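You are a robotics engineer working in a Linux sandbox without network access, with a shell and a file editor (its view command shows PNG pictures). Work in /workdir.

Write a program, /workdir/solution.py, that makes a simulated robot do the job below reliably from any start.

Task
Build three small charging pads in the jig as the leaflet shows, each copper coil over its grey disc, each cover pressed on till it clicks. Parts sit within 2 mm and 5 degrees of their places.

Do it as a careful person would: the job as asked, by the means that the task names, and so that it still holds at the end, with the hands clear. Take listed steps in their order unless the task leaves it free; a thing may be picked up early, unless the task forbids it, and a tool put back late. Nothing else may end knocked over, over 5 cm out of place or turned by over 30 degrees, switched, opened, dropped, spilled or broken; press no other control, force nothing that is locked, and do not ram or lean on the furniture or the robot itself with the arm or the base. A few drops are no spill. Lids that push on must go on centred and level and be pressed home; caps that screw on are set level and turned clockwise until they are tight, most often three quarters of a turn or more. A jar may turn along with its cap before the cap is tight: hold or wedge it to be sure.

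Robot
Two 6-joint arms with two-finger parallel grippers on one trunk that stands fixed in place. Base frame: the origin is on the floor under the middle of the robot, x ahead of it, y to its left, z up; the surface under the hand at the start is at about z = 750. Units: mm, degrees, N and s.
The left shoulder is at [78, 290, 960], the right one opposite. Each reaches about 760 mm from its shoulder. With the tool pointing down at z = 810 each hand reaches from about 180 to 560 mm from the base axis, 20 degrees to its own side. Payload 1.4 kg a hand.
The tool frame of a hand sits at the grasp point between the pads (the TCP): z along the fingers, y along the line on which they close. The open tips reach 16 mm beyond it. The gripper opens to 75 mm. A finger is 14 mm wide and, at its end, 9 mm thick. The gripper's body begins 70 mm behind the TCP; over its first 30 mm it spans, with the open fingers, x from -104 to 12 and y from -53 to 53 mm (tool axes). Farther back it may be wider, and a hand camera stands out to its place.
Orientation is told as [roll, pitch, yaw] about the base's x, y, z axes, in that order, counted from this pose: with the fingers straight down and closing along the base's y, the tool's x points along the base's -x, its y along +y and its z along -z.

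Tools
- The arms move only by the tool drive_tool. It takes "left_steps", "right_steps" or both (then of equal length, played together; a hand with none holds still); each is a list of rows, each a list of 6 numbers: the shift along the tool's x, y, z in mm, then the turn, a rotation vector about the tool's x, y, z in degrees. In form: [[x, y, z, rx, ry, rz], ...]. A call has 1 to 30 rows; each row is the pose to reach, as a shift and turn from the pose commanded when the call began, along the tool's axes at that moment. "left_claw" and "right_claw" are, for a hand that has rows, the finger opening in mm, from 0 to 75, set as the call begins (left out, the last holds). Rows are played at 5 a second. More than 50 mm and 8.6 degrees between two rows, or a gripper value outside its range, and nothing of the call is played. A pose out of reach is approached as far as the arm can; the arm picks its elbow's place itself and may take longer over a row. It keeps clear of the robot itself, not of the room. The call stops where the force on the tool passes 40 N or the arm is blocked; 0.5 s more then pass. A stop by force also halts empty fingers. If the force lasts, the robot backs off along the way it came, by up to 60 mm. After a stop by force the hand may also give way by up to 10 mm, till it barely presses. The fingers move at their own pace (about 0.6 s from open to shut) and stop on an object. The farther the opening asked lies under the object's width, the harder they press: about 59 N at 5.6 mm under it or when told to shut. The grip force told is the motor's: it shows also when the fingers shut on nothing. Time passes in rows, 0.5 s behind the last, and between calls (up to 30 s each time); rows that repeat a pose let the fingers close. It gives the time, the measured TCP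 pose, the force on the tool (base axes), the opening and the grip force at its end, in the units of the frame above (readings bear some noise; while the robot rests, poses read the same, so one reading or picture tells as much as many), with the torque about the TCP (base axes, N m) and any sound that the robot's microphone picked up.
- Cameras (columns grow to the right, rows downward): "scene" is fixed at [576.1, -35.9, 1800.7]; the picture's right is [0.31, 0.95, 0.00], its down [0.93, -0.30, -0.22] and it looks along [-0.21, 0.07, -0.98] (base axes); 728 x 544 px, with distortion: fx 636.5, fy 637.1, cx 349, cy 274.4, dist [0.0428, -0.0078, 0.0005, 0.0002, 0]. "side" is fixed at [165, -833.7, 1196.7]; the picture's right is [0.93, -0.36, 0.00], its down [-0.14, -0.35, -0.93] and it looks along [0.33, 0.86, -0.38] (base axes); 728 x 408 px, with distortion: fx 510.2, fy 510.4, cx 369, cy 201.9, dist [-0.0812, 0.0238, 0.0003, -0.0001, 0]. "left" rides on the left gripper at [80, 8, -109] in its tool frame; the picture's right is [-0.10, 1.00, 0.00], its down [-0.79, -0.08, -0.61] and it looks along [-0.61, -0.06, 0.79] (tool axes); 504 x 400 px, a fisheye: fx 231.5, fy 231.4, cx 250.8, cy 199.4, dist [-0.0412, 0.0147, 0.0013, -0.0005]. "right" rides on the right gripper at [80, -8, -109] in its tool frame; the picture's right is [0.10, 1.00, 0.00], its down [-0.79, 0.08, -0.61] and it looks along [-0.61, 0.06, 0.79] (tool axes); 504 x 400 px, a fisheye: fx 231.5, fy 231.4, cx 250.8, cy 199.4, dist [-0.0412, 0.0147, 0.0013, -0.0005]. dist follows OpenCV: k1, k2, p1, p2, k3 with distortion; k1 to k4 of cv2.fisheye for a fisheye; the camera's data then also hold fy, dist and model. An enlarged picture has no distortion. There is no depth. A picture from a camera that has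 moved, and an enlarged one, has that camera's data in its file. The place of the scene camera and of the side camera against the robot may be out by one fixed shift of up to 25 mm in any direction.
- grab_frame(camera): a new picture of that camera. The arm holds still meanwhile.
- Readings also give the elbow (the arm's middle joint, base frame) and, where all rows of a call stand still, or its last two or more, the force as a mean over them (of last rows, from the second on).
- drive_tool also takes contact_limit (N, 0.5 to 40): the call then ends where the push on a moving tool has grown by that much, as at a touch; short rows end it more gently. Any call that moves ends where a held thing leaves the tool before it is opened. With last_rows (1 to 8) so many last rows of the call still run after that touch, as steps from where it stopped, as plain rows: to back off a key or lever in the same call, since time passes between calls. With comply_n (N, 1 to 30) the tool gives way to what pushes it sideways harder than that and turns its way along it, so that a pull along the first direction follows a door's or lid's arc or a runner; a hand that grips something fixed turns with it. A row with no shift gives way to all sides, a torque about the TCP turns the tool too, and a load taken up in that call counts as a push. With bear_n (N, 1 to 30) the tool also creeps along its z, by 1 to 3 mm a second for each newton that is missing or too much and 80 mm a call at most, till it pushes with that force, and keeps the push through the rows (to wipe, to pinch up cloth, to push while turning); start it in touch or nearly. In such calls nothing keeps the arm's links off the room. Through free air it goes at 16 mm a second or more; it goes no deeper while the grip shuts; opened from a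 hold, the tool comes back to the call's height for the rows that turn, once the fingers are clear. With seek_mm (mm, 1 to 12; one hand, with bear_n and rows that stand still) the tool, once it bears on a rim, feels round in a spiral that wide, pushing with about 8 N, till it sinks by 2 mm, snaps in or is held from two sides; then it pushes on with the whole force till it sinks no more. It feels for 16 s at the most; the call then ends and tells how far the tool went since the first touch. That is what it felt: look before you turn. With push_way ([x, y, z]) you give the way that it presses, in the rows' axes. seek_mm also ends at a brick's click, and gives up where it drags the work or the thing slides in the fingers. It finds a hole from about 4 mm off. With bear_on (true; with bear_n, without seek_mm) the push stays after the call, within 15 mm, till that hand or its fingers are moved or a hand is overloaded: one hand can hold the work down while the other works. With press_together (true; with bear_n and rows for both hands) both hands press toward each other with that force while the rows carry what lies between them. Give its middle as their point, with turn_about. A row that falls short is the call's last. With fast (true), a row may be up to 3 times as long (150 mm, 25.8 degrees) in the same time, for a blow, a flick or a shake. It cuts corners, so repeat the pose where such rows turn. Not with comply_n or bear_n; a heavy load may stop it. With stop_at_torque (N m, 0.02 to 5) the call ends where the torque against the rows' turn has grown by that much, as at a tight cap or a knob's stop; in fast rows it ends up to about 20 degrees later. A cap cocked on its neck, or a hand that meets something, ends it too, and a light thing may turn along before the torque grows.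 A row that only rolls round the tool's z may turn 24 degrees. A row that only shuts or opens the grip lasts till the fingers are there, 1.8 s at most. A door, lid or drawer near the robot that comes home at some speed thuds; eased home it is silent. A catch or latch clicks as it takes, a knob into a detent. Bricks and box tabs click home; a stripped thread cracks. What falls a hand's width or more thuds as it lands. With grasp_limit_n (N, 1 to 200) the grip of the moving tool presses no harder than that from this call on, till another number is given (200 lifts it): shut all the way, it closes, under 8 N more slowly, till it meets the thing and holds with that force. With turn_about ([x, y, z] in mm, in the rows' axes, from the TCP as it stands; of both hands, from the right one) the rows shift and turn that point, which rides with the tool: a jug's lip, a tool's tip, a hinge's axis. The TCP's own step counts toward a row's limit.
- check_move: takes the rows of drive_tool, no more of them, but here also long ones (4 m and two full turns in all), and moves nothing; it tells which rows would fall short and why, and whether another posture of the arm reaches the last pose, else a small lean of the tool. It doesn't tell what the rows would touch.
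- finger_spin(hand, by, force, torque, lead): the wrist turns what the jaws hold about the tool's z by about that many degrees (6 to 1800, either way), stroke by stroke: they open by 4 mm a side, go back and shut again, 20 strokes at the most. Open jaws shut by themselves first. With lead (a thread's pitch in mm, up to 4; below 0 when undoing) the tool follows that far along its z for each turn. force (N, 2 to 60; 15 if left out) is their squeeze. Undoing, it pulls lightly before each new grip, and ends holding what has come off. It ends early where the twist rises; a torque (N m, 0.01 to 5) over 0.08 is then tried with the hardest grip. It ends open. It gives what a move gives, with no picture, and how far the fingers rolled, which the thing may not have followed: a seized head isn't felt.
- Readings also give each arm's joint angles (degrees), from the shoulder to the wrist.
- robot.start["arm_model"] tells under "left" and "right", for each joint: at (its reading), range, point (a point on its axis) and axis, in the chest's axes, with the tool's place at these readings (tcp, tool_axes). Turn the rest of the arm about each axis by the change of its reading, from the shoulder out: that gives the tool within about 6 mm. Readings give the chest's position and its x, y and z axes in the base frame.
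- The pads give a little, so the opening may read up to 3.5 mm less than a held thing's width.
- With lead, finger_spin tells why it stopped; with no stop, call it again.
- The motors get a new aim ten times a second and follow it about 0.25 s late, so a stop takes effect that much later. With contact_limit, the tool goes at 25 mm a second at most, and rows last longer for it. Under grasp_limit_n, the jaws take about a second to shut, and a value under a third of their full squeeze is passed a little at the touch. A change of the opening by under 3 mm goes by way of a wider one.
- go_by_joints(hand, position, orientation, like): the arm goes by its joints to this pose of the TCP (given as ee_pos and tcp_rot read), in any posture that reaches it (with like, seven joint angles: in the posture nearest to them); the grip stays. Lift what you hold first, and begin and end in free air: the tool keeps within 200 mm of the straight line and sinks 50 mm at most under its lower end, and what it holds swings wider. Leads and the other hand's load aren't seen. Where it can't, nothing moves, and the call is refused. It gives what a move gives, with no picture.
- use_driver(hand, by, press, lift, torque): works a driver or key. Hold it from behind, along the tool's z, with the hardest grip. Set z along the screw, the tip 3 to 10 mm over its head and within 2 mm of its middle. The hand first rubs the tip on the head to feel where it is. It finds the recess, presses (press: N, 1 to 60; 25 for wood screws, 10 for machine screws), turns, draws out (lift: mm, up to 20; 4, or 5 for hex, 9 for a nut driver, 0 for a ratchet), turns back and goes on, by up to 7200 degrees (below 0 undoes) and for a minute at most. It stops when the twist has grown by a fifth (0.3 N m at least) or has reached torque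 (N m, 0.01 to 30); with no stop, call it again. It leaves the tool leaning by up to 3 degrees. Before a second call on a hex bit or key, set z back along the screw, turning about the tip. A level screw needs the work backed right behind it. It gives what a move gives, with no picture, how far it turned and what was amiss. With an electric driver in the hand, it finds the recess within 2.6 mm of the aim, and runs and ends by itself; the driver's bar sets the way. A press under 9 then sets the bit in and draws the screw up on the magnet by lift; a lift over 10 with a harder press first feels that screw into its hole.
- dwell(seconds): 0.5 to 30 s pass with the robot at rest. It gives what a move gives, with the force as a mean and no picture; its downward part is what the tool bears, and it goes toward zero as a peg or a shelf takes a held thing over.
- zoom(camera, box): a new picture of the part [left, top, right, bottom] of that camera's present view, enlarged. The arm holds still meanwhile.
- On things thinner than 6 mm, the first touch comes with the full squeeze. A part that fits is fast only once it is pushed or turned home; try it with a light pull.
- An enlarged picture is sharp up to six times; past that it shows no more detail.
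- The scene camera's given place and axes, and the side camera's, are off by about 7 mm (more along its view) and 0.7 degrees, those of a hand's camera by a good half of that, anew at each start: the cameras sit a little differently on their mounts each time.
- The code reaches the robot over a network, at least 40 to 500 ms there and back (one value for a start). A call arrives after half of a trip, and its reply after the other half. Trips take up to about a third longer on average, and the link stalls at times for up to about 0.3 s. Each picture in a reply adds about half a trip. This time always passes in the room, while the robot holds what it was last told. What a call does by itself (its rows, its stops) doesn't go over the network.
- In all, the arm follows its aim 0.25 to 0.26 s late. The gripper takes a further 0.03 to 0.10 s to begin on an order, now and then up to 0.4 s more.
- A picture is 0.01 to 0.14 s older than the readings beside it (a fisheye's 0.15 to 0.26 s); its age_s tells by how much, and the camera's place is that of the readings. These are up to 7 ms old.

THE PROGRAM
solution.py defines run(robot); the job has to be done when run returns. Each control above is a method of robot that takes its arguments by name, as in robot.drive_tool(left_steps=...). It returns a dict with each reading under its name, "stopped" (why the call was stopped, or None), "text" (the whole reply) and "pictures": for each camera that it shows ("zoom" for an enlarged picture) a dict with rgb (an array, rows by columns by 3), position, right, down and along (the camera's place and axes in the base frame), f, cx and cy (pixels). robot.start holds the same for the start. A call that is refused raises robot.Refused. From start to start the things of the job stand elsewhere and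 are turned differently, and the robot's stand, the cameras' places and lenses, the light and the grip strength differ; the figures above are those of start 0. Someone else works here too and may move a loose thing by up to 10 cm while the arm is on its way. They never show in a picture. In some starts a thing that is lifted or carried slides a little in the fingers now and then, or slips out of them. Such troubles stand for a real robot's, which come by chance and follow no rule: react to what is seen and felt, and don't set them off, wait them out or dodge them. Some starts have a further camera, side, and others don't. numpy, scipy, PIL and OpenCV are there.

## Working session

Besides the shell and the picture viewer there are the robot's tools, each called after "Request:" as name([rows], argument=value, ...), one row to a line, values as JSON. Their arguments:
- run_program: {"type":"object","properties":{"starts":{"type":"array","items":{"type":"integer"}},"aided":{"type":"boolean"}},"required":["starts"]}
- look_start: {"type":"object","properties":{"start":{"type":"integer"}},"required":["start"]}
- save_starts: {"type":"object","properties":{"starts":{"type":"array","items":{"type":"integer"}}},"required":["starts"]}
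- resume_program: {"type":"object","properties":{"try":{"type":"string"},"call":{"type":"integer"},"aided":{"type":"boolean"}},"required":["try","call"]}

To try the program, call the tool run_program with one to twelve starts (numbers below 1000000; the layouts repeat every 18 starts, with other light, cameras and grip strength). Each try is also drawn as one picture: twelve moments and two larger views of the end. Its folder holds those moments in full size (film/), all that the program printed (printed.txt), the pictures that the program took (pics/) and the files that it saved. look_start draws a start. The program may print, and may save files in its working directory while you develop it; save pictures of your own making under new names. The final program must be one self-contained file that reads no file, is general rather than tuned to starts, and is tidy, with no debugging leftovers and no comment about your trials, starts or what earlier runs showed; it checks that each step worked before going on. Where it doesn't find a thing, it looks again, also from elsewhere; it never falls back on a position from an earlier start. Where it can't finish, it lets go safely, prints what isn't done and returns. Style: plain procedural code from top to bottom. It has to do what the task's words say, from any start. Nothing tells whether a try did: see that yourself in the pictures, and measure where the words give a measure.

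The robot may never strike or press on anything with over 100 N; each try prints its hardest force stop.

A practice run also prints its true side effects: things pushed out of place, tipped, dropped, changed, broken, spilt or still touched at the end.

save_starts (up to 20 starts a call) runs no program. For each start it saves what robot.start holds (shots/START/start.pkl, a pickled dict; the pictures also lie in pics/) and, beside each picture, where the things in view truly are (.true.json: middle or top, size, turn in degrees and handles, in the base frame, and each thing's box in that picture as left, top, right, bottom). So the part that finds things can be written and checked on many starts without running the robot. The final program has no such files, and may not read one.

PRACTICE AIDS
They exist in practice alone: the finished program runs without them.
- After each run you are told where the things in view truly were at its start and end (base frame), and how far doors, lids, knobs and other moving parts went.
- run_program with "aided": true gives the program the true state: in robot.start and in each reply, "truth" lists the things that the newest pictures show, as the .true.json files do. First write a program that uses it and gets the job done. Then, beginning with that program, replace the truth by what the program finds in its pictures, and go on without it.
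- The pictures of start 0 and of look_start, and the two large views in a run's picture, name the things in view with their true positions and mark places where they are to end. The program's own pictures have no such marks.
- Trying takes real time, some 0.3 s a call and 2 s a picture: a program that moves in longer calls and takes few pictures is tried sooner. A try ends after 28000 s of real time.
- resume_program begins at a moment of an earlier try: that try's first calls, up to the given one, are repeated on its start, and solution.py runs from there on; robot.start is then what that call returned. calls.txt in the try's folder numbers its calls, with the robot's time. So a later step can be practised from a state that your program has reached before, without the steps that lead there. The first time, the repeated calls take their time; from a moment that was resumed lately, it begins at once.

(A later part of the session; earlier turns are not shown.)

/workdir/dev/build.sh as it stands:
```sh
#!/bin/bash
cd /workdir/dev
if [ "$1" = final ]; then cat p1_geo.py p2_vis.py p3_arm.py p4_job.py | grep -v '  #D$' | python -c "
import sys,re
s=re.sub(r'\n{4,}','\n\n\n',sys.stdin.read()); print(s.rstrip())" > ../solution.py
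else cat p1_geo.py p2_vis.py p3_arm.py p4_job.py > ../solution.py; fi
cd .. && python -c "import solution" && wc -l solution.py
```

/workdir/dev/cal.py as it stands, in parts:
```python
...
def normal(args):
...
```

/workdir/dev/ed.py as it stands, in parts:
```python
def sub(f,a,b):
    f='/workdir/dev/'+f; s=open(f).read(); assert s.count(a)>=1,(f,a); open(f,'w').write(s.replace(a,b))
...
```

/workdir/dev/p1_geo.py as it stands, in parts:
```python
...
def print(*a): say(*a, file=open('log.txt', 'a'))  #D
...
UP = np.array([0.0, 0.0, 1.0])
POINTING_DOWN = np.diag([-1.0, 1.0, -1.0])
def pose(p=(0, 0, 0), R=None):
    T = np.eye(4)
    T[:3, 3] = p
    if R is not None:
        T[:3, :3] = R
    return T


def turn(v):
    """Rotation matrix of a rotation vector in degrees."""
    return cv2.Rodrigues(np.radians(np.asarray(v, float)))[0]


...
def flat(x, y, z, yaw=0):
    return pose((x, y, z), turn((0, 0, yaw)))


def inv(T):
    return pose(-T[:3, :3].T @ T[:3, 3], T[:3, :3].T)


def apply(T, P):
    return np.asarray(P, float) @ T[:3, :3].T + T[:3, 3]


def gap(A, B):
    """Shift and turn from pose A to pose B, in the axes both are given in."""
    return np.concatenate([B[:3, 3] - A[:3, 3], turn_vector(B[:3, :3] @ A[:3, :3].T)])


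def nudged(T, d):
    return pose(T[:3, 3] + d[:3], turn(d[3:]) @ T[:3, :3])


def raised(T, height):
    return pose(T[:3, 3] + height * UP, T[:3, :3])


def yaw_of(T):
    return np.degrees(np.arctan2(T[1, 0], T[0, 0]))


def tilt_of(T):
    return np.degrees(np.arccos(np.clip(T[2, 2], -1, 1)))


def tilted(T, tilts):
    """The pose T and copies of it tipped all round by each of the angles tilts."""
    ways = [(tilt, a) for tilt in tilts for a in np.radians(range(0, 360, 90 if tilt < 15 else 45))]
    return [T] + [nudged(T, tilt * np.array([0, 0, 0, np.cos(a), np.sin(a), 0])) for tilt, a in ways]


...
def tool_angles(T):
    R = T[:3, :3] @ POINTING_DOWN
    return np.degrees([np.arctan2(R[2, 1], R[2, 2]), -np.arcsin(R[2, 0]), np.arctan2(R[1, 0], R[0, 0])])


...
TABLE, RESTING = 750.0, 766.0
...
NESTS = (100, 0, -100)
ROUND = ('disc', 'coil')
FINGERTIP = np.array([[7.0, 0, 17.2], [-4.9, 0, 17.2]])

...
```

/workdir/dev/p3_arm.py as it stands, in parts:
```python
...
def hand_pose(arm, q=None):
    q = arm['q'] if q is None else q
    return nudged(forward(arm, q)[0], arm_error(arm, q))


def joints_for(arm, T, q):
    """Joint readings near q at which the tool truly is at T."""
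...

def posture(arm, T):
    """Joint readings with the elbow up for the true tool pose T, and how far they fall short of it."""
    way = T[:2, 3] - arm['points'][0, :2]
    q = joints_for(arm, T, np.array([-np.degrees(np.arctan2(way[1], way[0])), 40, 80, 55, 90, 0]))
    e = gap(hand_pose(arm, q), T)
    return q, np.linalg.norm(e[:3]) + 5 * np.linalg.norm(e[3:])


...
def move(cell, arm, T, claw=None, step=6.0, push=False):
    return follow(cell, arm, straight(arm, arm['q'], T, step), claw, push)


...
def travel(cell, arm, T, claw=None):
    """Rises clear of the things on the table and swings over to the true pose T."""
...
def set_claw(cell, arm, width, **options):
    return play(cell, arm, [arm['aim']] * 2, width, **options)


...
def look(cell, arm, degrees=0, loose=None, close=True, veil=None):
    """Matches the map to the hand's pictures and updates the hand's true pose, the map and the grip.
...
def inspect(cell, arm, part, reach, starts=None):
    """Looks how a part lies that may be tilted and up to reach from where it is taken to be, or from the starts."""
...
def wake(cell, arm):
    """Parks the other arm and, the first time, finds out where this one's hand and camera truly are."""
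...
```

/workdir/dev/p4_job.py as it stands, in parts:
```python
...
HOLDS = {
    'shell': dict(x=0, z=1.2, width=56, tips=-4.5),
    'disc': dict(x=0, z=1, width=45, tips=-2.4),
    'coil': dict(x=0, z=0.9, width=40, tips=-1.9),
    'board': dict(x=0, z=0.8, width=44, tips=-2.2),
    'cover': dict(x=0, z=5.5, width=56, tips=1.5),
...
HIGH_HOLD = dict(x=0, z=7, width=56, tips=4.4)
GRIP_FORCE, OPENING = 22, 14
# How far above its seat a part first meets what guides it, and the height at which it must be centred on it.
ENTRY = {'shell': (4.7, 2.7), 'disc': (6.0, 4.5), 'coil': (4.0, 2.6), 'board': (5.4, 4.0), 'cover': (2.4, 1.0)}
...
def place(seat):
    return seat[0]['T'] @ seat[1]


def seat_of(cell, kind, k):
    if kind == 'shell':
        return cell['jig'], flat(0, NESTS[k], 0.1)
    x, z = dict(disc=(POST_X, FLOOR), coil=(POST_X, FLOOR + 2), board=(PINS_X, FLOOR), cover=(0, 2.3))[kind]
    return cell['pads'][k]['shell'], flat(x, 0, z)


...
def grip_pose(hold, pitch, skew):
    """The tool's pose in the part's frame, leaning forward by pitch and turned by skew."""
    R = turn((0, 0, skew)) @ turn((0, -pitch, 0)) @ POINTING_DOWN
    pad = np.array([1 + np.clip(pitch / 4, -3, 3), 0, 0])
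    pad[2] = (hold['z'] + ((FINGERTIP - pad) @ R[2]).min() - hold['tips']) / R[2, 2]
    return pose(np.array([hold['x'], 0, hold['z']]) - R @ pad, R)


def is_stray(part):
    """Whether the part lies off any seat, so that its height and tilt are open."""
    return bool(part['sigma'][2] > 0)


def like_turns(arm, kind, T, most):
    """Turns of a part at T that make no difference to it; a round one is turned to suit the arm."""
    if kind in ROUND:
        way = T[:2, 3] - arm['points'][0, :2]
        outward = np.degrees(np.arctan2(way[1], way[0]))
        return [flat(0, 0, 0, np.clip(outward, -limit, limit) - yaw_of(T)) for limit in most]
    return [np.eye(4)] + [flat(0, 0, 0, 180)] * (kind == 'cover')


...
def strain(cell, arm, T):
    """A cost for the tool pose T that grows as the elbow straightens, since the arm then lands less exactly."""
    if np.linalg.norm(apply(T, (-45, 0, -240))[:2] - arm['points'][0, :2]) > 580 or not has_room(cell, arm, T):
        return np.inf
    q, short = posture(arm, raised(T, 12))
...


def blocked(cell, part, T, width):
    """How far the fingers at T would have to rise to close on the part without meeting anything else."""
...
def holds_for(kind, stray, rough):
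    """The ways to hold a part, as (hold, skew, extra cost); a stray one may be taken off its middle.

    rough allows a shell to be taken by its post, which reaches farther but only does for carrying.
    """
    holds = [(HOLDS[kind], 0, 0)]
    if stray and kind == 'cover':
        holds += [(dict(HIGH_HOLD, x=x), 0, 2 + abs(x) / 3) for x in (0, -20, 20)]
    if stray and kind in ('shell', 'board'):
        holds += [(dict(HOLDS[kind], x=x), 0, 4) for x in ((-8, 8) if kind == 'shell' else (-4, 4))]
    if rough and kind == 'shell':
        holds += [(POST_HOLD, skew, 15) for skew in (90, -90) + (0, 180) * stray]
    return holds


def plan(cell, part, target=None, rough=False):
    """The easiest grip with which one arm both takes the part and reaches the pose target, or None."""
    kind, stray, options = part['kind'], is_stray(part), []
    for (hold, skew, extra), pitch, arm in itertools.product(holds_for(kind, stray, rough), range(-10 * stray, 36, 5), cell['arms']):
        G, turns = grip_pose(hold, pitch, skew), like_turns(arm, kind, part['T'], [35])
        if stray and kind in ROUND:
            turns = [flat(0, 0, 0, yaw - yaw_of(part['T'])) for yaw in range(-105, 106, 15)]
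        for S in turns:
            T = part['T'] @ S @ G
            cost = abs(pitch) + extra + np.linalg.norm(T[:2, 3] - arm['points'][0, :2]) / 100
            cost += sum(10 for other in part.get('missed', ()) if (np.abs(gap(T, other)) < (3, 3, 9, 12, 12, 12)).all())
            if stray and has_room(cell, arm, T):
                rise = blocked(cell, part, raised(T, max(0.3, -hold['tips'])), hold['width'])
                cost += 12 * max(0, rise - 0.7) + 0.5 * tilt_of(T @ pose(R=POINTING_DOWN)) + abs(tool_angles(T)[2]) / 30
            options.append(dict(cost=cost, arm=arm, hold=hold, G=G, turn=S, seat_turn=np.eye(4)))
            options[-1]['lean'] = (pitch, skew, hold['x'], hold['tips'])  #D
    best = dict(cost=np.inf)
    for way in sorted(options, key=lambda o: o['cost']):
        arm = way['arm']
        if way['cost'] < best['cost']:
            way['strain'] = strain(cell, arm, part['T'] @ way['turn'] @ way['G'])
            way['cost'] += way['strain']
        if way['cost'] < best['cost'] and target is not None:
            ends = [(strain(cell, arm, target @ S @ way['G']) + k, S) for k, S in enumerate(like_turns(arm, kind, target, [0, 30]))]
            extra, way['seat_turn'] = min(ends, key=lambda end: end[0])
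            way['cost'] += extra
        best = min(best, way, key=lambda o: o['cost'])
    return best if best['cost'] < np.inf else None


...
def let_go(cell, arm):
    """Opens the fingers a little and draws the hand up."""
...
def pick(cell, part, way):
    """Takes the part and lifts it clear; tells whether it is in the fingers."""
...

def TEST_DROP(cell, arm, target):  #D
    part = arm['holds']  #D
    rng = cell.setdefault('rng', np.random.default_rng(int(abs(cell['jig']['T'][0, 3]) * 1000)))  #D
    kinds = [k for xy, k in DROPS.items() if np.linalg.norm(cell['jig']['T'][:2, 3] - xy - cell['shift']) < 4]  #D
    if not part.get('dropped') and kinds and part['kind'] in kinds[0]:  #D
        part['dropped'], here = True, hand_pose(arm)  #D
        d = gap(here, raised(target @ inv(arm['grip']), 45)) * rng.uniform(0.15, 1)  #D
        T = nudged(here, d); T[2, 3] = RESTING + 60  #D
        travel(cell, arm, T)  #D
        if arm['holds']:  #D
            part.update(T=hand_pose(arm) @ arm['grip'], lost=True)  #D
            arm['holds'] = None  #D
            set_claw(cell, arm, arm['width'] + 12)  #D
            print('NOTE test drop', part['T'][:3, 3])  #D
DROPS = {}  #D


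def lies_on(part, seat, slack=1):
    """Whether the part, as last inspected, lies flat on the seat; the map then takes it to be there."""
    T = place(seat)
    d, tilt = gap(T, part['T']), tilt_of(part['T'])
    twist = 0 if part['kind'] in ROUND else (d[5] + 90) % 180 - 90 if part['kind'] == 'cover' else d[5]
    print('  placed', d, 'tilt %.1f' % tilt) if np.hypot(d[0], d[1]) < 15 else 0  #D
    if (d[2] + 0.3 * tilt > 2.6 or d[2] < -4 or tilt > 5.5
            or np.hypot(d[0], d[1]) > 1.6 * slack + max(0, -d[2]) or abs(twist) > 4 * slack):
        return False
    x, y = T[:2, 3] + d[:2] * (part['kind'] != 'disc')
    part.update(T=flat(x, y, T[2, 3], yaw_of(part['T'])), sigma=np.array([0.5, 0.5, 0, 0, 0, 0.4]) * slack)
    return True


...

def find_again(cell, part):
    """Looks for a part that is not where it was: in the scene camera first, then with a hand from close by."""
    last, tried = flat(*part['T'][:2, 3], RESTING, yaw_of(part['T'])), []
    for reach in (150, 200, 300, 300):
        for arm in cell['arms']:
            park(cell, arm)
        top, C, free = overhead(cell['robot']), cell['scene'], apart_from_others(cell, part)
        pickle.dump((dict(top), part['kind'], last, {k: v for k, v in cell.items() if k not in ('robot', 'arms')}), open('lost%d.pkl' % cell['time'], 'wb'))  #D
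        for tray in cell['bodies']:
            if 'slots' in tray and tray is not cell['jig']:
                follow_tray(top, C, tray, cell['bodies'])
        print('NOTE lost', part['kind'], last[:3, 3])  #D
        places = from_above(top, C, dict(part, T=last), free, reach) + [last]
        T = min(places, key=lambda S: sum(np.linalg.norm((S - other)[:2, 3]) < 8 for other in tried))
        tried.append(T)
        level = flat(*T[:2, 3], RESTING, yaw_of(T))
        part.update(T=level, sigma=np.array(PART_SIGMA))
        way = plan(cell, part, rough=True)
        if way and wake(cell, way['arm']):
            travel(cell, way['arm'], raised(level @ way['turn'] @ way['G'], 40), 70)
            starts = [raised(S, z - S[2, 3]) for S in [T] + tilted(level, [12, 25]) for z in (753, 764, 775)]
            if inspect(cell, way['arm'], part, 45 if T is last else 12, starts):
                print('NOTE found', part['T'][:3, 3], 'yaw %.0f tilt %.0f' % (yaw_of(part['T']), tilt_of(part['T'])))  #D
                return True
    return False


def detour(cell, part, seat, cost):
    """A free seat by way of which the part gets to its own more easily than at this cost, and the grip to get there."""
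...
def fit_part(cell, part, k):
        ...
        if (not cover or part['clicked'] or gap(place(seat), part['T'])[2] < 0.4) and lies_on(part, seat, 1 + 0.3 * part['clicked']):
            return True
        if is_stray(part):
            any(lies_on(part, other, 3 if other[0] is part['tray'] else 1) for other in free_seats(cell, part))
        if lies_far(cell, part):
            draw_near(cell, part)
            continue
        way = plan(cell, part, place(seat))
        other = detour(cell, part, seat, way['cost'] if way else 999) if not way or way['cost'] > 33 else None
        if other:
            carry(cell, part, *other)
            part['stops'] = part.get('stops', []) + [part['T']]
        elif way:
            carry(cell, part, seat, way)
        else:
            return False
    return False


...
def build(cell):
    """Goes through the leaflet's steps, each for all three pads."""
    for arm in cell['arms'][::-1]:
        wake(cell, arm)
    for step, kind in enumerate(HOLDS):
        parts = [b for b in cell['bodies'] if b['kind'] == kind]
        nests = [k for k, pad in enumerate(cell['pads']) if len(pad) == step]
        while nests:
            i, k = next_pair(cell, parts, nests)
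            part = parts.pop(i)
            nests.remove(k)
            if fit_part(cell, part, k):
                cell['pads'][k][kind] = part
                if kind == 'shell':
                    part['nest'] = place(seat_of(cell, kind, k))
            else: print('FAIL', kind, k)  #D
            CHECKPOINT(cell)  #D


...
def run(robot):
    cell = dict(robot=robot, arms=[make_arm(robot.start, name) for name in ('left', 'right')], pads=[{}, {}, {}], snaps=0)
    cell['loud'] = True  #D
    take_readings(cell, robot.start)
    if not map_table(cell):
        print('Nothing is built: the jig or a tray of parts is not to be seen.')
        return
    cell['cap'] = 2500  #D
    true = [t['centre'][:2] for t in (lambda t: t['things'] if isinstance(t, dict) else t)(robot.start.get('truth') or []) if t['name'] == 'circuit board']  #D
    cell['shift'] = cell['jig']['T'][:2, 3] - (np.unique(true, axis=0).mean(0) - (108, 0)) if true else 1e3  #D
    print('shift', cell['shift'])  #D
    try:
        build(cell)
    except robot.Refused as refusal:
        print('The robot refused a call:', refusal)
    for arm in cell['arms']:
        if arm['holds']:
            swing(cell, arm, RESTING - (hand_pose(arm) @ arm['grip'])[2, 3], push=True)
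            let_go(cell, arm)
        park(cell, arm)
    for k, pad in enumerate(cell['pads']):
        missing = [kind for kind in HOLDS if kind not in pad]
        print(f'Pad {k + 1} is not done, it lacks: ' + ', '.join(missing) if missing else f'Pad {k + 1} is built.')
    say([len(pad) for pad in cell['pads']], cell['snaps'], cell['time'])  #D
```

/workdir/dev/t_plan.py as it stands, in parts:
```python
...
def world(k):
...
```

```bash
cd /workdir; for d in runs/02[68]*; do awk -v d=$(basename $d) '/^==/{c=($2=="cover"); s=""} c&&/  down/{s=s" d"$2} c&&/SOUND/{s=s" SNAP"} c&&/pressed/{s=s" p"$2} c&&/placed/{print d, s, $0}' $d/log.txt; done | cut -c1-150
```

```text
026_start37  d2 d7 SNAP p12   placed [ 0.09  0.05  0.09  0.    0.69 -0.13] tilt 0.7
026_start37  d2 d7 SNAP   placed [ 0.12  0.07  0.09 -0.2   0.45 -0.07] tilt 0.5
026_start37  d2 SNAP   placed [ 0.25 -0.08 -0.27 -0.05  0.4  -0.13] tilt 0.4
026_start39  d2 d7 SNAP   placed [ 0.12 -0.3  -0.02 -0.13  0.42 -0.3 ] tilt 0.4
026_start39  SNAP   placed [ 0.12 -0.09  0.1  -0.22  0.34 -0.11] tilt 0.4
026_start39  d2 SNAP p12   placed [ 0.06 -0.23 -0.26 -0.13  0.3  -0.18] tilt 0.3
026_start40  d2 SNAP   placed [ 0.32 -0.03 -0.38 -0.17  0.3   0.  ] tilt 0.3
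026_start40  SNAP   placed [ 0.32  0.02 -0.   -0.26  0.4  -0.44] tilt 0.5
026_start40  d2 SNAP   placed [ 0.18 -0.2   0.15 -0.35  0.47 -0.2 ] tilt 0.6
026_start43  d2 SNAP p12   placed [ 0.29  0.03 -0.53 -0.13  0.28  0.32] tilt 0.3
026_start43  SNAP   placed [ 0.5  -0.26 -0.16 -0.22  0.43 -0.02] tilt 0.5
026_start43  d2 SNAP   placed [ 0.2  -0.04 -0.07 -0.2   0.43 -0.02] tilt 0.5
026_start49  SNAP   placed [ 0.12 -0.07 -0.   -0.38  0.4  -0.48] tilt 0.6
026_start49  d2 SNAP   placed [ 0.09 -0.18  0.15 -0.29  0.43 -0.01] tilt 0.5
026_start49  d2 SNAP   placed [ 0.36  0.06 -0.27 -0.12  0.34 -0.04] tilt 0.4
026_start50  d2 d7 SNAP p12   placed [ 0.2  -0.04 -0.31 -0.15  0.46  0.08] tilt 0.5
026_start50  d2 d7 SNAP p12   placed [ 0.12 -0.03 -0.13 -0.02  0.43 -0.77] tilt 0.4
026_start50  d2 SNAP p12   placed [ 0.34 -0.18 -0.44 -0.17  0.35 -0.24] tilt 0.4
028_start36  d2 SNAP   placed [ 0.2  -0.1   0.01 -0.22  0.34  0.14] tilt 0.4
028_start36  d2 SNAP p12   placed [ 0.26  0.28 -0.46 -0.23  0.4  -0.1 ] tilt 0.5
028_start36  d2 SNAP   placed [ 0.11  0.07  0.01 -0.29  0.44 -0.26] tilt 0.5
028_start38  d2 d7 SNAP p12   placed [ 0.2  -0.13 -0.24 -0.17  0.37  0.  ] tilt 0.4
028_start38  d2 SNAP   placed [ 0.18 -0.05  0.05 -0.29  0.38 -0.08] tilt 0.5
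028_start38  SNAP   placed [ 0.06 -0.29 -0.34 -0.14  0.59 -0.17] tilt 0.6
028_start41  d2 d7 SNAP   placed [ 0.26 -0.03 -0.15 -0.35  0.32 -0.01] tilt 0.5
028_start41  SNAP p12   placed [  0.2    0.02   0.06   0.75  -0.09 180.  ] tilt 0.5
028_start41  d2 SNAP p12   placed [ 0.33  0.13 -0.45 -0.17  0.23 -0.57] tilt 0.3
028_start42  d2 SNAP p12   placed [ 0.04  0.02 -0.12 -0.33  0.44 -0.48] tilt 0.5
028_start42  d2 SNAP   placed [-0.05  0.02  0.32 -0.31  0.64 -0.11] tilt 0.7
028_start42  d2 SNAP   placed [-0.01 -0.04  0.59 -0.35  0.68 -0.2 ] tilt 0.8
028_start44  d2 SNAP   placed [ 0.43 -0.12  0.24 -1.35  0.1   0.23] tilt 1.3
028_start44  d2 SNAP p12   placed [ 0.35  0.13 -0.58 -0.14  0.37  0.19] tilt 0.4
028_start45  SNAP   placed [ 0.01  0.28 -0.28 -0.27  0.35  0.07] tilt 0.4
028_start45  d2 SNAP   placed [ 0.12 -0.24  0.1  -0.34  0.54 -0.24] tilt 0.6
028_start45  d2 SNAP   placed [-0.02 -0.1   0.46 -0.3   0.67 -0.28] tilt 0.7
028_start46  SNAP   placed [ 0.23 -0.06 -0.18 -0.12  0.34 -0.38] tilt 0.4
028_start46  d2 SNAP p12   placed [ 0.25 -0.16 -0.33 -0.22  0.38  0.12] tilt 0.4
028_start46  d2 SNAP   placed [-0.01 -0.13  0.14 -0.34  0.49 -0.23] tilt 0.6
028_start47  SNAP   placed [ 0.97 -0.21  0.12  0.12 -0.18  0.11] tilt 0.2
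028_start47  d2 SNAP   placed [ 0.05  0.05  0.14 -0.3   0.39  0.03] tilt 0.5
028_start47  d2 SNAP   placed [ 0.16  0.11 -0.16 -0.1   0.42  0.03] tilt 0.4
028_start48  d2 d7 SNAP p12   placed [ 0.02 -0.52  0.21  0.    0.47  0.26] tilt 0.5
028_start48  d2 SNAP   placed [ 0.18  0.26 -0.11 -0.14  0.45 -0.38] tilt 0.5
028_start48  d2 SNAP   placed [-0.04 -0.19  0.31 -0.41  0.55 -0.31] tilt 0.7
028_start51  d2 SNAP p12   placed [ 0.38  0.11 -0.4  -0.19  0.22  0.06] tilt 0.3
028_start51  d2 d7 p12 p28   placed [ 0.17  0.08 -0.03 -0.33  0.4   0.01] tilt 0.5
028_start51  d2 SNAP   placed [-0.08 -0.1   0.13 -0.36  0.4   0.15] tilt 0.5
028_start52  SNAP   placed [ 0.22  0.02 -0.3  -0.19  0.29 -0.04] tilt 0.3
028_start52  d2 SNAP   placed [ 0.16 -0.02  0.07 -0.25  0.36 -0.19] tilt 0.4
028_start52  SNAP   placed [ 0.2   0.22  0.09 -0.24  0.42  0.52] tilt 0.5
028_start53  d2 SNAP p12   placed [ 0.3   0.02 -0.48 -0.15  0.39  0.04] tilt 0.4
028_start53  d2 SNAP   placed [ 0.2  -0.28 -0.09 -0.24  0.46 -0.13] tilt 0.5
028_start53  d2 SNAP   placed [ 0.19  0.07 -0.08 -0.38  0.5  -0.05] tilt 0.6
```

```bash
cd /workdir/dev; cat ed.py; cp p4_job.py p4_028.txt; cp p3_arm.py p3_028.txt; python - <<'E'
from ed import *
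import ed,inspect
s=open('p4_job.py').read()
def rep(a,b):
    global s
    assert s.count(a)==1,(s.count(a),a)
    s=s.replace(a,b)
rep("""GRIP_FORCE, OPENING = 22, 14
""","""SIDE_HOLD = dict(x=0, z=0.8, width=16.7, tips=-2.2)
GRIP_FORCE, OPENING = 22, 14
""")
rep("""    return pose(np.array([hold['x'], 0, hold['z']]) - R @ pad, R)
""","""    return pose(np.array([hold['x'], 0, hold['z']]) - R @ (pad if -20 < pitch < 40 else (0, 0, 12.5)), R)
""")
rep("""    rough allows a shell to be taken by its post, which reaches farther but only does for carrying.
""","""    rough allows grips that only do for carrying: a shell by its post, which reaches farther, and a board from any side.
""")
rep("""(0, 180) * stray]
    return holds
""","""(0, 180) * stray]
    if rough and kind == 'board':
        holds += [(HOLDS[kind], 180, 0), (SIDE_HOLD, 90, 2), (SIDE_HOLD, -90, 2)]
    return holds
""")
rep("""    for (hold, skew, extra), pitch, arm in itertools.product(holds_for(kind, stray, rough), range(-10 * stray, 36, 5), cell['arms']):
""","""    pitches = range(-45, 80, 5) if rough and kind in SMALL else range(-10 * stray, 36, 5)
    for (hold, skew, extra), pitch, arm in itertools.product(holds_for(kind, stray, rough), pitches, cell['arms']):
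""")
rep('''def TEST_DROP(cell, arm, target):  #D''','''def lay_flat(cell, part, way):
    """Takes a small part that lies awkwardly and sets it down between the peg board's pegs, where it falls flat."""
    arm, tray = way['arm'], cell['peg board']
    print('== lay', part['kind'], part['T'][:3, 3], 'tilt %.0f yaw %.0f' % (tilt_of(part['T']), yaw_of(part['T'])), arm['name'], way['lean'], '%.0f' % way['cost'], cell['time'])  #D
    if not wake(cell, arm):
        return
    if pick(cell, part, way):
        held, options = np.vstack([apply(arm['grip'], part['model']['P']), FINGERTIP]), []
        for y, yaw, pitch in itertools.product(np.array([50, 150]) * arm['side'], range(-90, 91, 30), (-10, 5, 20, 33)):
            R = turn((0, 0, yaw)) @ turn((0, -pitch, 0)) @ POINTING_DOWN
            T = pose((-14, y, 0) - R @ arm['grip'][:3, 3], R)
            T = tray['T'] @ raised(T, -11 - apply(T, held)[:, 2].min())
            twist = abs(yaw_of(T @ arm['grip'])) * (part['kind'] == 'board') + abs(yaw) / 3
            cost = tilt_of(T @ arm['grip']) + twist / 3 + 12 * max(0, blocked(cell, part, T, arm['width']) - 1)
            options.append((cost + min(strain(cell, arm, T), 999), T))
        T = min(options, key=lambda o: o[0])[1]
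        print('  lay at', tool_angles(T), T[:3, 3], 'tilt %.0f' % tilt_of(T @ arm['grip']), 'cost %.0f' % min(o[0] for o in options))  #D
        if travel(cell, arm, raised(T, 35)) and arm['holds']:
            look(cell, arm, 4)
            move(cell, arm, raised(T, -1.5), step=4, push=True)
        if arm['holds']:
            let_go(cell, arm)
            part['T'] = flat(*part['T'][:2, 3], RESTING - 11, yaw_of(part['T']))
    if not part.get('lost'):
        inspect(cell, arm, part, 14)


def TEST_DROP(cell, arm, target):  #D''')
a=s.index("    part = arm['holds']  #D"); b=s.index("def lies_on")
s=s[:a]+'''    part = arm['holds']  #D
    rng = cell.setdefault('rng', np.random.default_rng(int(abs(cell['jig']['T'][0, 3]) * 1000)))  #D
    if not part.get('dropped') and part['kind'] in DROPS:  #D
        part['dropped'], here = True, hand_pose(arm)  #D
        d = gap(here, raised(target @ inv(arm['grip']), 45)) * (rng.uniform(0.1, 1) ** 1.4) * (rng.random() < 0.7)  #D
        T = nudged(here, d + np.r_[rng.normal(0, 4, 2) - (2, 0), 0, rng.normal(0, 4, 2), 0]); T[2, 3] = RESTING + rng.uniform(42, 65)  #D
        travel(cell, arm, T)  #D
        if arm['holds']:  #D
            part.update(T=hand_pose(arm) @ arm['grip'], lost=True)  #D
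            arm['holds'] = None  #D
            set_claw(cell, arm, arm['width'] + 8)  #D
            print('NOTE test drop', part['T'][:3, 3])  #D
DROPS = ()  #D


'''+s[b:]
a=s.index("def find_again"); 
s=s[:a]+'''def viewpoint(cell, T, before):
    """An arm and a hand pose, unlike those before, from which a part at T shows its face whichever way it is tipped."""
    options = []
    for arm, skew, lean in itertools.product(cell['arms'], range(-75, 76, 25), (0, 10, 20, 30)):
        R = turn((0, 0, outward(arm, T))) @ turn((0, -lean, 0)) @ turn((0, 0, skew)) @ POINTING_DOWN
        ray = R @ arm['mount'][:3, 2]
        view = pose(np.r_[T[:2, 3], RESTING - 5] + 55 * ray / ray[2], R)
        face = -ray[2] * T[2, 2] - abs(ray[:2] @ T[:2, 2])
        cost = strain(cell, arm, view) - 60 * min(face, 0.7) + abs(skew) / 20 + lean / 10
        options.append((cost + 15 * sum(np.linalg.norm(gap(view, other)) < 50 for other in before), arm, view))
    cost, arm, view = min(options, key=lambda o: o[0])
    return (arm, view) if cost < np.inf else (None, None)


'''+s[a:]
rep("""    last, tried = flat(*part['T'][:2, 3], RESTING, yaw_of(part['T'])), []
""","""    last, tried, views = flat(*part['T'][:2, 3], RESTING, yaw_of(part['T'])), [], []
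""")
a=s.index("        level = flat(*T[:2, 3], RESTING, yaw_of(T))"); b=s.index("                print('NOTE found'")
s=s[:a]+'''        part['T'] = flat(*T[:2, 3], RESTING, yaw_of(T))
        arm, view = viewpoint(cell, T, views)
        if arm and wake(cell, arm):
            views.append(view)
            print('  view', arm['name'], tool_angles(view), view[:3, 3])  #D
            travel(cell, arm, view, 70)
            tilts = [12, 25] + [40] * (part['kind'] in SMALL)
            starts = [raised(S, z - S[2, 3]) for S in [T] + tilted(part['T'], tilts) for z in (753, 764, 775)]
            if inspect(cell, arm, part, 45 if T is last else 12, starts):
'''+s[b:]
rep('''def like_turns(arm, kind, T, most):''','''def outward(arm, T):
    """The direction from the arm's shoulder to the pose T."""
    way = T[:2, 3] - arm['points'][0, :2]
    return np.degrees(np.arctan2(way[1], way[0]))


def like_turns(arm, kind, T, most):''')
rep("""        way = T[:2, 3] - arm['points'][0, :2]
        outward = np.degrees(np.arctan2(way[1], way[0]))
        return [flat(0, 0, 0, np.clip(outward, -limit, limit) - yaw_of(T)) for limit in most]
""","""        return [flat(0, 0, 0, np.clip(outward(arm, T), -limit, limit) - yaw_of(T)) for limit in most]
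""")
rep("""        other = detour(cell, part, seat, way['cost'] if way else 999) if not way or way['cost'] > 33 else None
        if other:
""","""        cost = way['cost'] if way else 999
        other = cost > 33 and detour(cell, part, seat, cost)
        rough = cost > 50 and part['kind'] in SMALL and is_stray(part) and plan(cell, part, rough=True)
        if rough and rough['cost'] + 15 < cost:
            lay_flat(cell, part, rough)
        elif other:
""")
open('p4_job.py','w').write(s)
# move outward to p3 and use it in posture
s=open('p4_job.py').read(); a=s.index("def outward"); b=s.index("def like_turns"); fn=s[a:b]; open('p4_job.py','w').write(s[:a]+s[b:])
s=open('p3_arm.py').read()
rep("def posture(arm, T):",fn+"def posture(arm, T):")
rep("""    way = T[:2, 3] - arm['points'][0, :2]
    q = joints_for(arm, T, np.array([-np.degrees(np.arctan2(way[1], way[0])), 40, 80, 55, 90, 0]))
""","""    q = joints_for(arm, T, np.array([-outward(arm, T), 40, 80, 55, 90, 0]))
""")
open('p3_arm.py','w').write(s)
s=open('p1_geo.py').read()
rep("ROUND = ('disc', 'coil')\n","ROUND, SMALL = ('disc', 'coil'), ('disc', 'coil', 'board')\n")
open('p1_geo.py','w').write(s)
E
./build.sh; cat t_stray.py; grep -h -A1 "NOTE found" ../runs/02[68]*/log.txt | grep "^==" | cut -c1-150; grep -h "^== " ../runs/027*/log.txt | grep -v " 766\. " | cut -c1-150 | head -50
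```

```text
def sub(f,a,b):
    f='/workdir/dev/'+f; s=open(f).read(); assert s.count(a)>=1,(f,a); open(f,'w').write(s.replace(a,b))
def between(f,a,b,new):
    f='/workdir/dev/'+f; s=open(f).read(); i=s.index(a); j=s.index(b,i+1) if b else len(s); open(f,'w').write(s[:i]+new+s[j:])
1712 solution.py
from t_plan import *
def case(k,kind,i,xyz,yaw,tilt_to=None,tilt=0):
    cell=world(k)
    for a in cell['arms']: a['q']=a['zero']
    cell['jig']['T']=raised(cell['jig']['T'],2)
    p=[b for b in cell['bodies'] if b['kind']==kind][i]
    T=flat(*xyz,yaw)
    if tilt: T=nudged(T,np.r_[0,0,0,tilt*np.array(tilt_to)])
    p.update(T=T,sigma=np.ones(6),stocked=False)
    for n in range(4):
        t=time.time()
        w=plan(cell,p,place(seat_of(cell,'shell',2)))
        print(k,kind,w and (w['arm']['name'],w['lean'],round(w['cost']),round(w['strain'])),'%.1fs'%(time.time()-t))
        p['missed']=p.get('missed',[])+[p['T']@w['turn']@w['G']]
case(0,'cover',1,(390,-172,755),13,(1,0,0),9)
case(5,'board',1,(433,-63,750),-8)
== coil [564.02 -30.63 761.48] to [425.67 108.97] right (20, 0, -1.9) 46 690.4
== shell [371.95 409.61 764.73] to [349.5  424.01] left (0, -90, 10.45, 3.9) 27 138.3
== disc [582.27  39.84 763.14] to [ 430.76 -146.1 ] right (15, 0, 0, -2.4) 38 501.0
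== cover [ 487.04 -345.38  761.51] to [420.37 -46.24] right (0, 0, 0, 1.5) 11 1532.4
== board [360.85  69.01 768.06] tilt 0 yaw 7 left (0, 0, -2.2) 53 123.4
== board [360.87  69.05 768.  ] tilt 0 yaw 7 left (0, 0, -2.2) 53 165.5
== board [357.02  73.62 768.18] tilt 1 yaw -2 left (10, 0, -2.2) 51 220.7
== board [358.28  69.9  767.92] tilt 0 yaw -3 left (0, 0, -2.2) 55 258.5
== board [359.54  76.8  768.12] tilt 1 yaw -7 left (0, 0, -2.2) 55 309.6
== board [359.54  76.78 768.52] tilt 2 yaw -7 left (0, 0, -2.2) 57 356.1
== board [ 362.4  -130.57  768.19] tilt 0 yaw 10 right (0, 0, -2.2) 53 774.1
== board [ 362.52 -130.55  767.91] tilt 1 yaw 10 right (0, 0, -2.2) 56 813.6
== board [ 362.48 -130.58  768.06] tilt 0 yaw 10 right (0, 0, -2.2) 54 855.4
== board [ 362.55 -130.53  767.91] tilt 1 yaw 10 right (0, 0, -2.2) 57 899.3
== board [ 362.56 -130.54  767.92] tilt 1 yaw 10 right (0, 0, -2.2) 56 943.5
== board [ 362.54 -130.54  767.95] tilt 0 yaw 10 right (0, 0, -2.2) 56 987.0
== cover [ 373.82 -189.95  754.18] tilt 9 yaw 14 right (5, 0, 4.4) 113 1090.4
== cover [ 373.73 -190.09  754.78] tilt 9 yaw 14 right (5, 0, 4.4) 106 1134.5
== cover [ 373.75 -190.12  754.79] tilt 9 yaw 14 right (5, 0, 4.4) 106 1178.3
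== cover [ 373.74 -190.13  754.82] tilt 9 yaw 14 right (5, 0, 4.4) 106 1223.6
== cover [ 373.74 -190.18  754.85] tilt 9 yaw 14 right (5, 0, 4.4) 106 1268.2
== cover [ 373.66 -190.17  754.92] tilt 9 yaw 14 right (5, 0, 4.4) 104 1311.8
== shell [377.35 165.18 755.26] tilt 10 yaw 36 left (0, 0, -4.5) 26 1421.5
== shell [376.91 167.97 753.8 ] tilt 4 yaw 35 left (0, 0, -4.5) 7 1451.0
== shell [395.99 226.38 753.8 ] tilt 4 yaw 51 left (0, 0, -4.5) 7 1508.6
== shell [391.76 195.38 754.13] tilt 8 yaw 47 left (0, 0, -4.5) 22 1584.3
== board [427.87  46.94 751.7 ] tilt 1 yaw 3 left (0, 0, -2.2) 5 126.2
== board [431.65  56.97 750.96] tilt 2 yaw -1 left (0, 0, -2.2) 6 197.4
== board [430.66 -62.43 750.56] tilt 1 yaw -8 right (-5, 0, -2.2) 12 459.6
== board [429.98 -62.6  752.15] tilt 2 yaw -9 right (0, 0, -2.2) 6 512.3
== board [430.19 -62.51 751.44] tilt 1 yaw -8 right (-5, 0, -2.2) 13 564.1
== board [429.74 -62.62 752.56] tilt 2 yaw -9 right (0, 0, -2.2) 6 613.8
== board [429.6  -52.73 751.8 ] tilt 2 yaw -6 right (0, 0, -2.2) 6 646.3
== board [ 457.2  -150.13  765.52] tilt 1 yaw -0 right (0, 0, -2.2) 5 784.4
== board [ 422.1  -154.37  750.43] tilt 0 yaw -2 right (0, 0, -2.2) 4 852.3
== cover [ 469.33 -310.62  760.5 ] tilt 12 yaw 113 right (0, 0, 1.5) 12 976.1
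== cover [ 446.8  -287.73  755.99] tilt 1 yaw 125 right (0, 0, 1.5) 6 1054.0
== cover [ 462.9  -309.82  760.22] tilt 11 yaw 113 right (0, 0, 1.5) 14 1117.0
== shell [434.9  229.46 761.92] tilt 11 yaw 70 left (0, 0, -4.5) 12 1250.5
== shell [419.24 197.43 754.92] tilt 4 yaw 59 left (-5, 0, -4.5) 24 1391.3
== shell [421.62 197.29 754.46] tilt 4 yaw 57 left (-5, 0, -4.5) 31 1415.4
== shell [423.04 196.88 754.25] tilt 5 yaw 57 left (0, -90, 3.9) 22 1461.3
== board [513.71 134.5  750.44] tilt 12 yaw -2 left (-5, 0, -2.2) 13 233.6
== board [508.34  31.42 753.8 ] tilt 2 yaw -3 left (15, 0, -2.2) 27 628.8
== board [466.29  32.09 772.47] tilt 0 yaw -2 left (5, 0, -2.2) 12 728.6
== board [447.37 -62.6  768.34] tilt 1 yaw -2 right (5, 0, -2.2) 54 1150.0
== board [447.61 -57.07 768.23] tilt 1 yaw 0 right (5, 0, -2.2) 52 1211.7
== board [447.57 -57.06 768.02] tilt 1 yaw 0 right (5, 0, -2.2) 53 1274.5
== board [446.61 -58.96 767.76] tilt 1 yaw -26 right (0, 0, -2.2) 60 1372.0
== board [446.62 -58.96 767.77] tilt 1 yaw -26 right (0, 0, -2.2) 60 1435.0
== board [446.53 -58.91 767.95] tilt 1 yaw -26 right (0, 0, -2.2) 59 1499.8
== cover [ 492.11 -272.14  765.69] tilt 0 yaw 90 right (0, 0, 1.5) 8 1645.3
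== cover [ 475.41 -247.65  763.14] tilt 11 yaw -86 right (0, 0, 1.5) 12 1752.1
== cover [ 441.58 -136.42  754.85] tilt 7 yaw -26 right (0, 0, 1.5) 9 1826.4
```

```bash
cd /workdir/dev; cat t_plan.py; cat > t_steep.py <<'E'
from t_plan import *
def case(k,kind,i,off,z,yaw,tilt):
    cell=world(k)
    for a in cell['arms']: a['q']=a['zero']
    p=[b for b in cell['bodies'] if b['kind']==kind][i]
    u=np.r_[off,0]/np.linalg.norm(off)
    T=flat(*(p['T'][:2,3]+off),z,yaw)
    T=nudged(T,np.r_[0,0,0,tilt*np.cross(UP,u)])
    p.update(T=T,sigma=np.ones(6),stocked=False)
    t=time.time()
    arm,v=viewpoint(cell,T,[]); arm2,v2=viewpoint(cell,T,[v])
    s='view %s %s %s'%(arm['name'][0],tool_angles(v).round(),tool_angles(v2).round())
    for rough in (False,True):
        w=plan(cell,p,None if rough else place(seat_of(cell,'shell',1)),rough)
        s+=' | '+str(w and (w['arm']['name'][0],w['lean'][:2],tool_angles(T@w['turn']@w['G']).round().tolist(),round(w['cost']),round(w['strain'])))
    sys.stdout.write(f"{k} {kind} {T[:2,3].round()} {off} {tilt} {s} {time.time()-t:.1f}s\n")
import sys
for k in (8,3):
  for off in ((8,0),(0,8),(-8,0),(6,-6)):
    case(k,'coil',2,np.array(off),767,0,39)
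  for off in ((18,0),(0,18),(-18,0),(12,-12)):
    case(k,'disc',2,np.array(off),763,0,20)
case(8,'board',1,np.array((20,0)),760,170,30)
case(8,'board',1,np.array((30,0)),755,100,0)
E
OMP_NUM_THREADS=1 python t_steep.py
```

```text
import sys,json,glob
sys.path.insert(0,'/workdir')
from solution import *
print=say
def world(k):
    S=pickle.load(open(f'/workdir/shots/{k}/start.pkl','rb'))
    tr=json.load(open(f'/workdir/shots/{k}/pics/000_scene.true.json'))['things']
    bodies=[]
    for t in tr:
        kind={'bottom shell':'shell','circuit board':'board','copper coil':'coil','ferrite disc':'disc','top cover':'cover'}.get(t['name'])
        if kind:
            T=flat(*t['centre'][:2],766,t['yaw']+90)
            if kind=='shell': T=T@flat(6,0,0)
            bodies.append(dict(kind=kind,T=T,model=MODELS[kind],sigma=np.array(PART_SIGMA),stocked=True))
    mid=lambda kind: np.mean([b['T'][:3,3] for b in bodies if b['kind']==kind],0)
    m=mid('board'); jx=round((m[0]-108+6)/50)*50+6; jy=round((m[1]+10)/50)*50-10
    tr={'jig':flat(jx,jy,766),'peg board':flat(*m+[47.4,0,0])}
    for kind in('shell','cover'): tr[kind+' rack']=flat(*mid(kind),yaw_of([b for b in bodies if b['kind']==kind][0]['T'])-90)
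    trays={kind:dict(kind=kind,T=tr[kind],model=MODELS[kind],slots=st,sigma=np.zeros(6)) for kind,st in STOCK}
    for b in bodies: b['tray']=trays.get(b['kind']+' rack',trays['peg board'])
    return dict(trays,arms=[make_arm(S,n) for n in('left','right')],bodies=bodies+list(trays.values()),pads=[{},{},{}])
def tell(cell,part,T,w):
    e=lambda A:posture(w['arm'],raised(A,12))[0][2]
    return '%s%d%s(%.0f,%.0f)'%(w['arm']['name'][0],w['lean'][0],'p'*(w['hold'] is POST_HOLD),e(part['T']@w['turn']@w['G']),e(T@w['seat_turn']@w['G']))
if __name__=='__main__':
  for k in map(int,sys.argv[1:]):
    cell=world(k); t=time.time(); s=''
    for a in cell['arms']: a['q']=a['zero']
    for kind in HOLDS:
        parts=[b for b in cell['bodies'] if b['kind']==kind]; nests=[0,1,2]; s+=' | '+kind[:2]
        while nests:
            i,n=next_pair(cell,parts,nests); part=parts.pop(i); nests.remove(n); seat=seat_of(cell,kind,n); s+=' %d:'%n
            for _ in range(5):
                if lies_far(cell,part):
                    s+='SLIDE>'; T=part['T'] if part['T'][0,1]>0 else part['T']@flat(0,0,0,180)
                    part.update(T=T@pose((0,-25,-2.7),turn((17,0,0))),sigma=np.ones(6)); continue
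                way=plan(cell,part,place(seat))
                other=detour(cell,part,seat,way['cost'] if way else 999) if not way or way['cost']>33 else None
                if other: s+=tell(cell,part,place(other[0]),other[1])+'>'; part.update(T=place(other[0]),sigma=np.array(PART_SIGMA)); part['stops']=part.get('stops',[])+[part['T']]
                elif way: s+=tell(cell,part,place(seat),way); break
                else: s+='NONE'; break
            part.update(T=place(seat),stocked=False); cell['pads'][n][kind]=part
    print(k,s,'%.0fs'%(time.time()-t))
8 coil [ 597. -162.] [8 0] 39 view r [-19.  -5.  90.] [ 10.  -3. -61.] | None | ('r', (60, 0), [10.0, -22.0, 8.0], 79, 1) 0.5s
8 coil [ 589. -154.] [0 8] 39 view r [  4.  -9. -10.] [  4.  -9. -10.] | ('r', (35, 0), [-27.0, -5.0, 54.0], 88, 5) | ('r', (-45, 0), [9.0, 7.0, -101.0], 60, 0) 1.1s
8 coil [ 581. -162.] [-8  0] 39 view r [-10.  -3.  90.] [-10.  -3.  90.] | ('r', (10, 0), [-37.0, 1.0, 108.0], 141, 0) | ('r', (-5, 0), [0.0, -34.0, 0.0], 27, 0) 1.4s
8 coil [ 595. -168.] [ 6 -6] 39 view r [-4. -9. 39.] [-19.  -5.  90.] | None | ('r', (50, 0), [15.0, -13.0, -30.0], 67, 1) 0.7s
8 disc [611.  66.] [18  0] 20 view l [ 19.  -5. -99.] [-19.  -5.  53.] | None | ('l', (50, 0), [-6.0, -30.0, -11.0], 74, 3) 0.8s
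8 disc [593.  84.] [ 0 18] 20 view l [-16. -13.  30.] [ 29.  -7. -41.] | ('l', (30, 0), [-15.0, -15.0, 51.0], 58, 6) | ('l', (30, 0), [-15.0, -15.0, 51.0], 58, 6) 1.9s
8 disc [575.  66.] [-18   0] 20 view l [  19.   -5. -100.] [-29.  -7. 112.] | ('l', (5, 0), [-11.0, -22.0, 33.0], 24, 0) | ('l', (5, 0), [-11.0, -22.0, 33.0], 24, 0) 1.6s
8 disc [605.  54.] [ 12 -12] 20 view l [-19.  -5.  52.] [  19.   -5. -100.] | None | ('l', (50, 0), [5.0, -30.0, -35.0], 75, 3) 0.9s
3 coil [ 601. -164.] [8 0] 39 view r [-19.  -5.  90.] [ 10.  -3. -61.] | None | ('r', (60, 0), [10.0, -22.0, 8.0], 80, 2) 0.6s
3 coil [ 593. -156.] [0 8] 39 view r [  4.  -9. -10.] [  4.  -9. -10.] | ('r', (35, 0), [-27.0, -5.0, 54.0], 91, 8) | ('r', (-40, 0), [9.0, 2.0, -101.0], 54, 0) 1.1s
3 coil [ 585. -164.] [-8  0] 39 view r [-10.  -3.  90.] [ 10.  -3. -61.] | ('r', (10, 0), [-37.0, 1.0, 108.0], 141, 0) | ('r', (-5, 0), [0.0, -34.0, 0.0], 27, 0) 1.2s
3 coil [ 599. -170.] [ 6 -6] 39 view r [-4. -9. 39.] [-19.  -5.  89.] | None | ('r', (50, 0), [15.0, -13.0, -30.0], 69, 2) 0.9s
3 disc [608.  64.] [18  0] 20 view l [ 19.  -5. -99.] [-29.  -7. 111.] | None | ('l', (50, 0), [-6.0, -30.0, -11.0], 73, 2) 0.8s
3 disc [590.  82.] [ 0 18] 20 view l [-16. -13.  29.] [ 29.  -7. -41.] | ('l', (30, 0), [-15.0, -15.0, 51.0], 56, 4) | ('l', (30, 0), [-15.0, -15.0, 51.0], 56, 4) 2.0s
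3 disc [572.  64.] [-18   0] 20 view l [  19.   -5. -101.] [-29.  -7. 112.] | ('l', (0, 0), [-10.0, -17.0, 32.0], 22, 6) | ('l', (0, 0), [-10.0, -17.0, 32.0], 22, 6) 1.4s
3 disc [602.  52.] [ 12 -12] 20 view l [-19.  -5.  51.] [  19.   -5. -100.] | None | ('l', (50, 0), [5.0, -30.0, -35.0], 74, 2) 0.8s
8 board [535.  29.] [20  0] 30 view l [  19.   -5. -106.] [-19.  -5. 111.] | None | ('l', (50, 180), [-5.0, -20.0, -7.0], 89, 0) 0.9s
8 board [545.  29.] [30  0] 0 view l [  19.   -5. -105.] [-19.  -5. 110.] | None | ('l', (25, -90), [0.0, -25.0, 10.0], 48, 3) 1.3s
```

```bash
cd /workdir/dev; python - <<'E'
from ed import *
f='p4_job.py'
sub(f,"60 * min(face, 0.7)","60 * min(face, 0.6)")
sub(f,"cost + 15 * sum(np.linalg.norm(gap(view, other)) < 50","cost + 30 * sum(np.linalg.norm(gap(view, other)) < 50")
sub(f,"def lay_flat(cell, part, way):","def lay_flat(cell, part, seat, way):")
sub(f,"lay_flat(cell, part, rough)","lay_flat(cell, part, seat, rough)")
sub(f,"itertools.product(np.array([50, 150]) * arm['side'], range(-90, 91, 30)","itertools.product((-50, 50), range(-90, 91, 30)")
sub(f,"""            options.append((cost + min(strain(cell, arm, T), 999), T))
""","""            options.append((cost + min(strain(cell, arm, T), 999) + abs(T[1, 3] - place(seat)[1, 3]) / 10, T))
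""")
sub(f,"DROPS = ()  #D","DROPS = ('disc', 'coil', 'board')  #D")
sub(f,"cell['cap'] = 2500","cell['cap'] = 3600")
sub(f,"""        parts = [b for b in cell['bodies'] if b['kind'] == kind]
""","""        if DROPS and kind == 'cover' and kind not in DROPS: break  #D
        parts = [b for b in cell['bodies'] if b['kind'] == kind]
""")
E
./build.sh; cat sm.sh
```

```text
1713 solution.py
#!/bin/bash
for f in /workdir/runs/$1*/log.txt; do echo "--- $f" | sed 's/.*runs.//; s/.log.txt//' | tr '\n' ' '; grep "^==\|NOTE\|FAIL\|STOPPED\|REACH\|pressed\|SOUND" $f | sed -E 's/ +/ /g; s/\[ /[/g; s/ \]/]/g; s/([0-9])\.[0-9]*/\1/g; s/ ?NOTE //' | awk '/^==/{printf "%s@%s ", substr($2,1,3), $NF; next} /swaying/{printf "~"; next} /grip changed/{printf "g"; next} /SOUND.*snap/{printf "! "; next} /pressed/{printf "P%s ", $2; next} /STOPPED.*held/{next} {printf "{%s} ", substr($0,1,45)}'; echo; done
```

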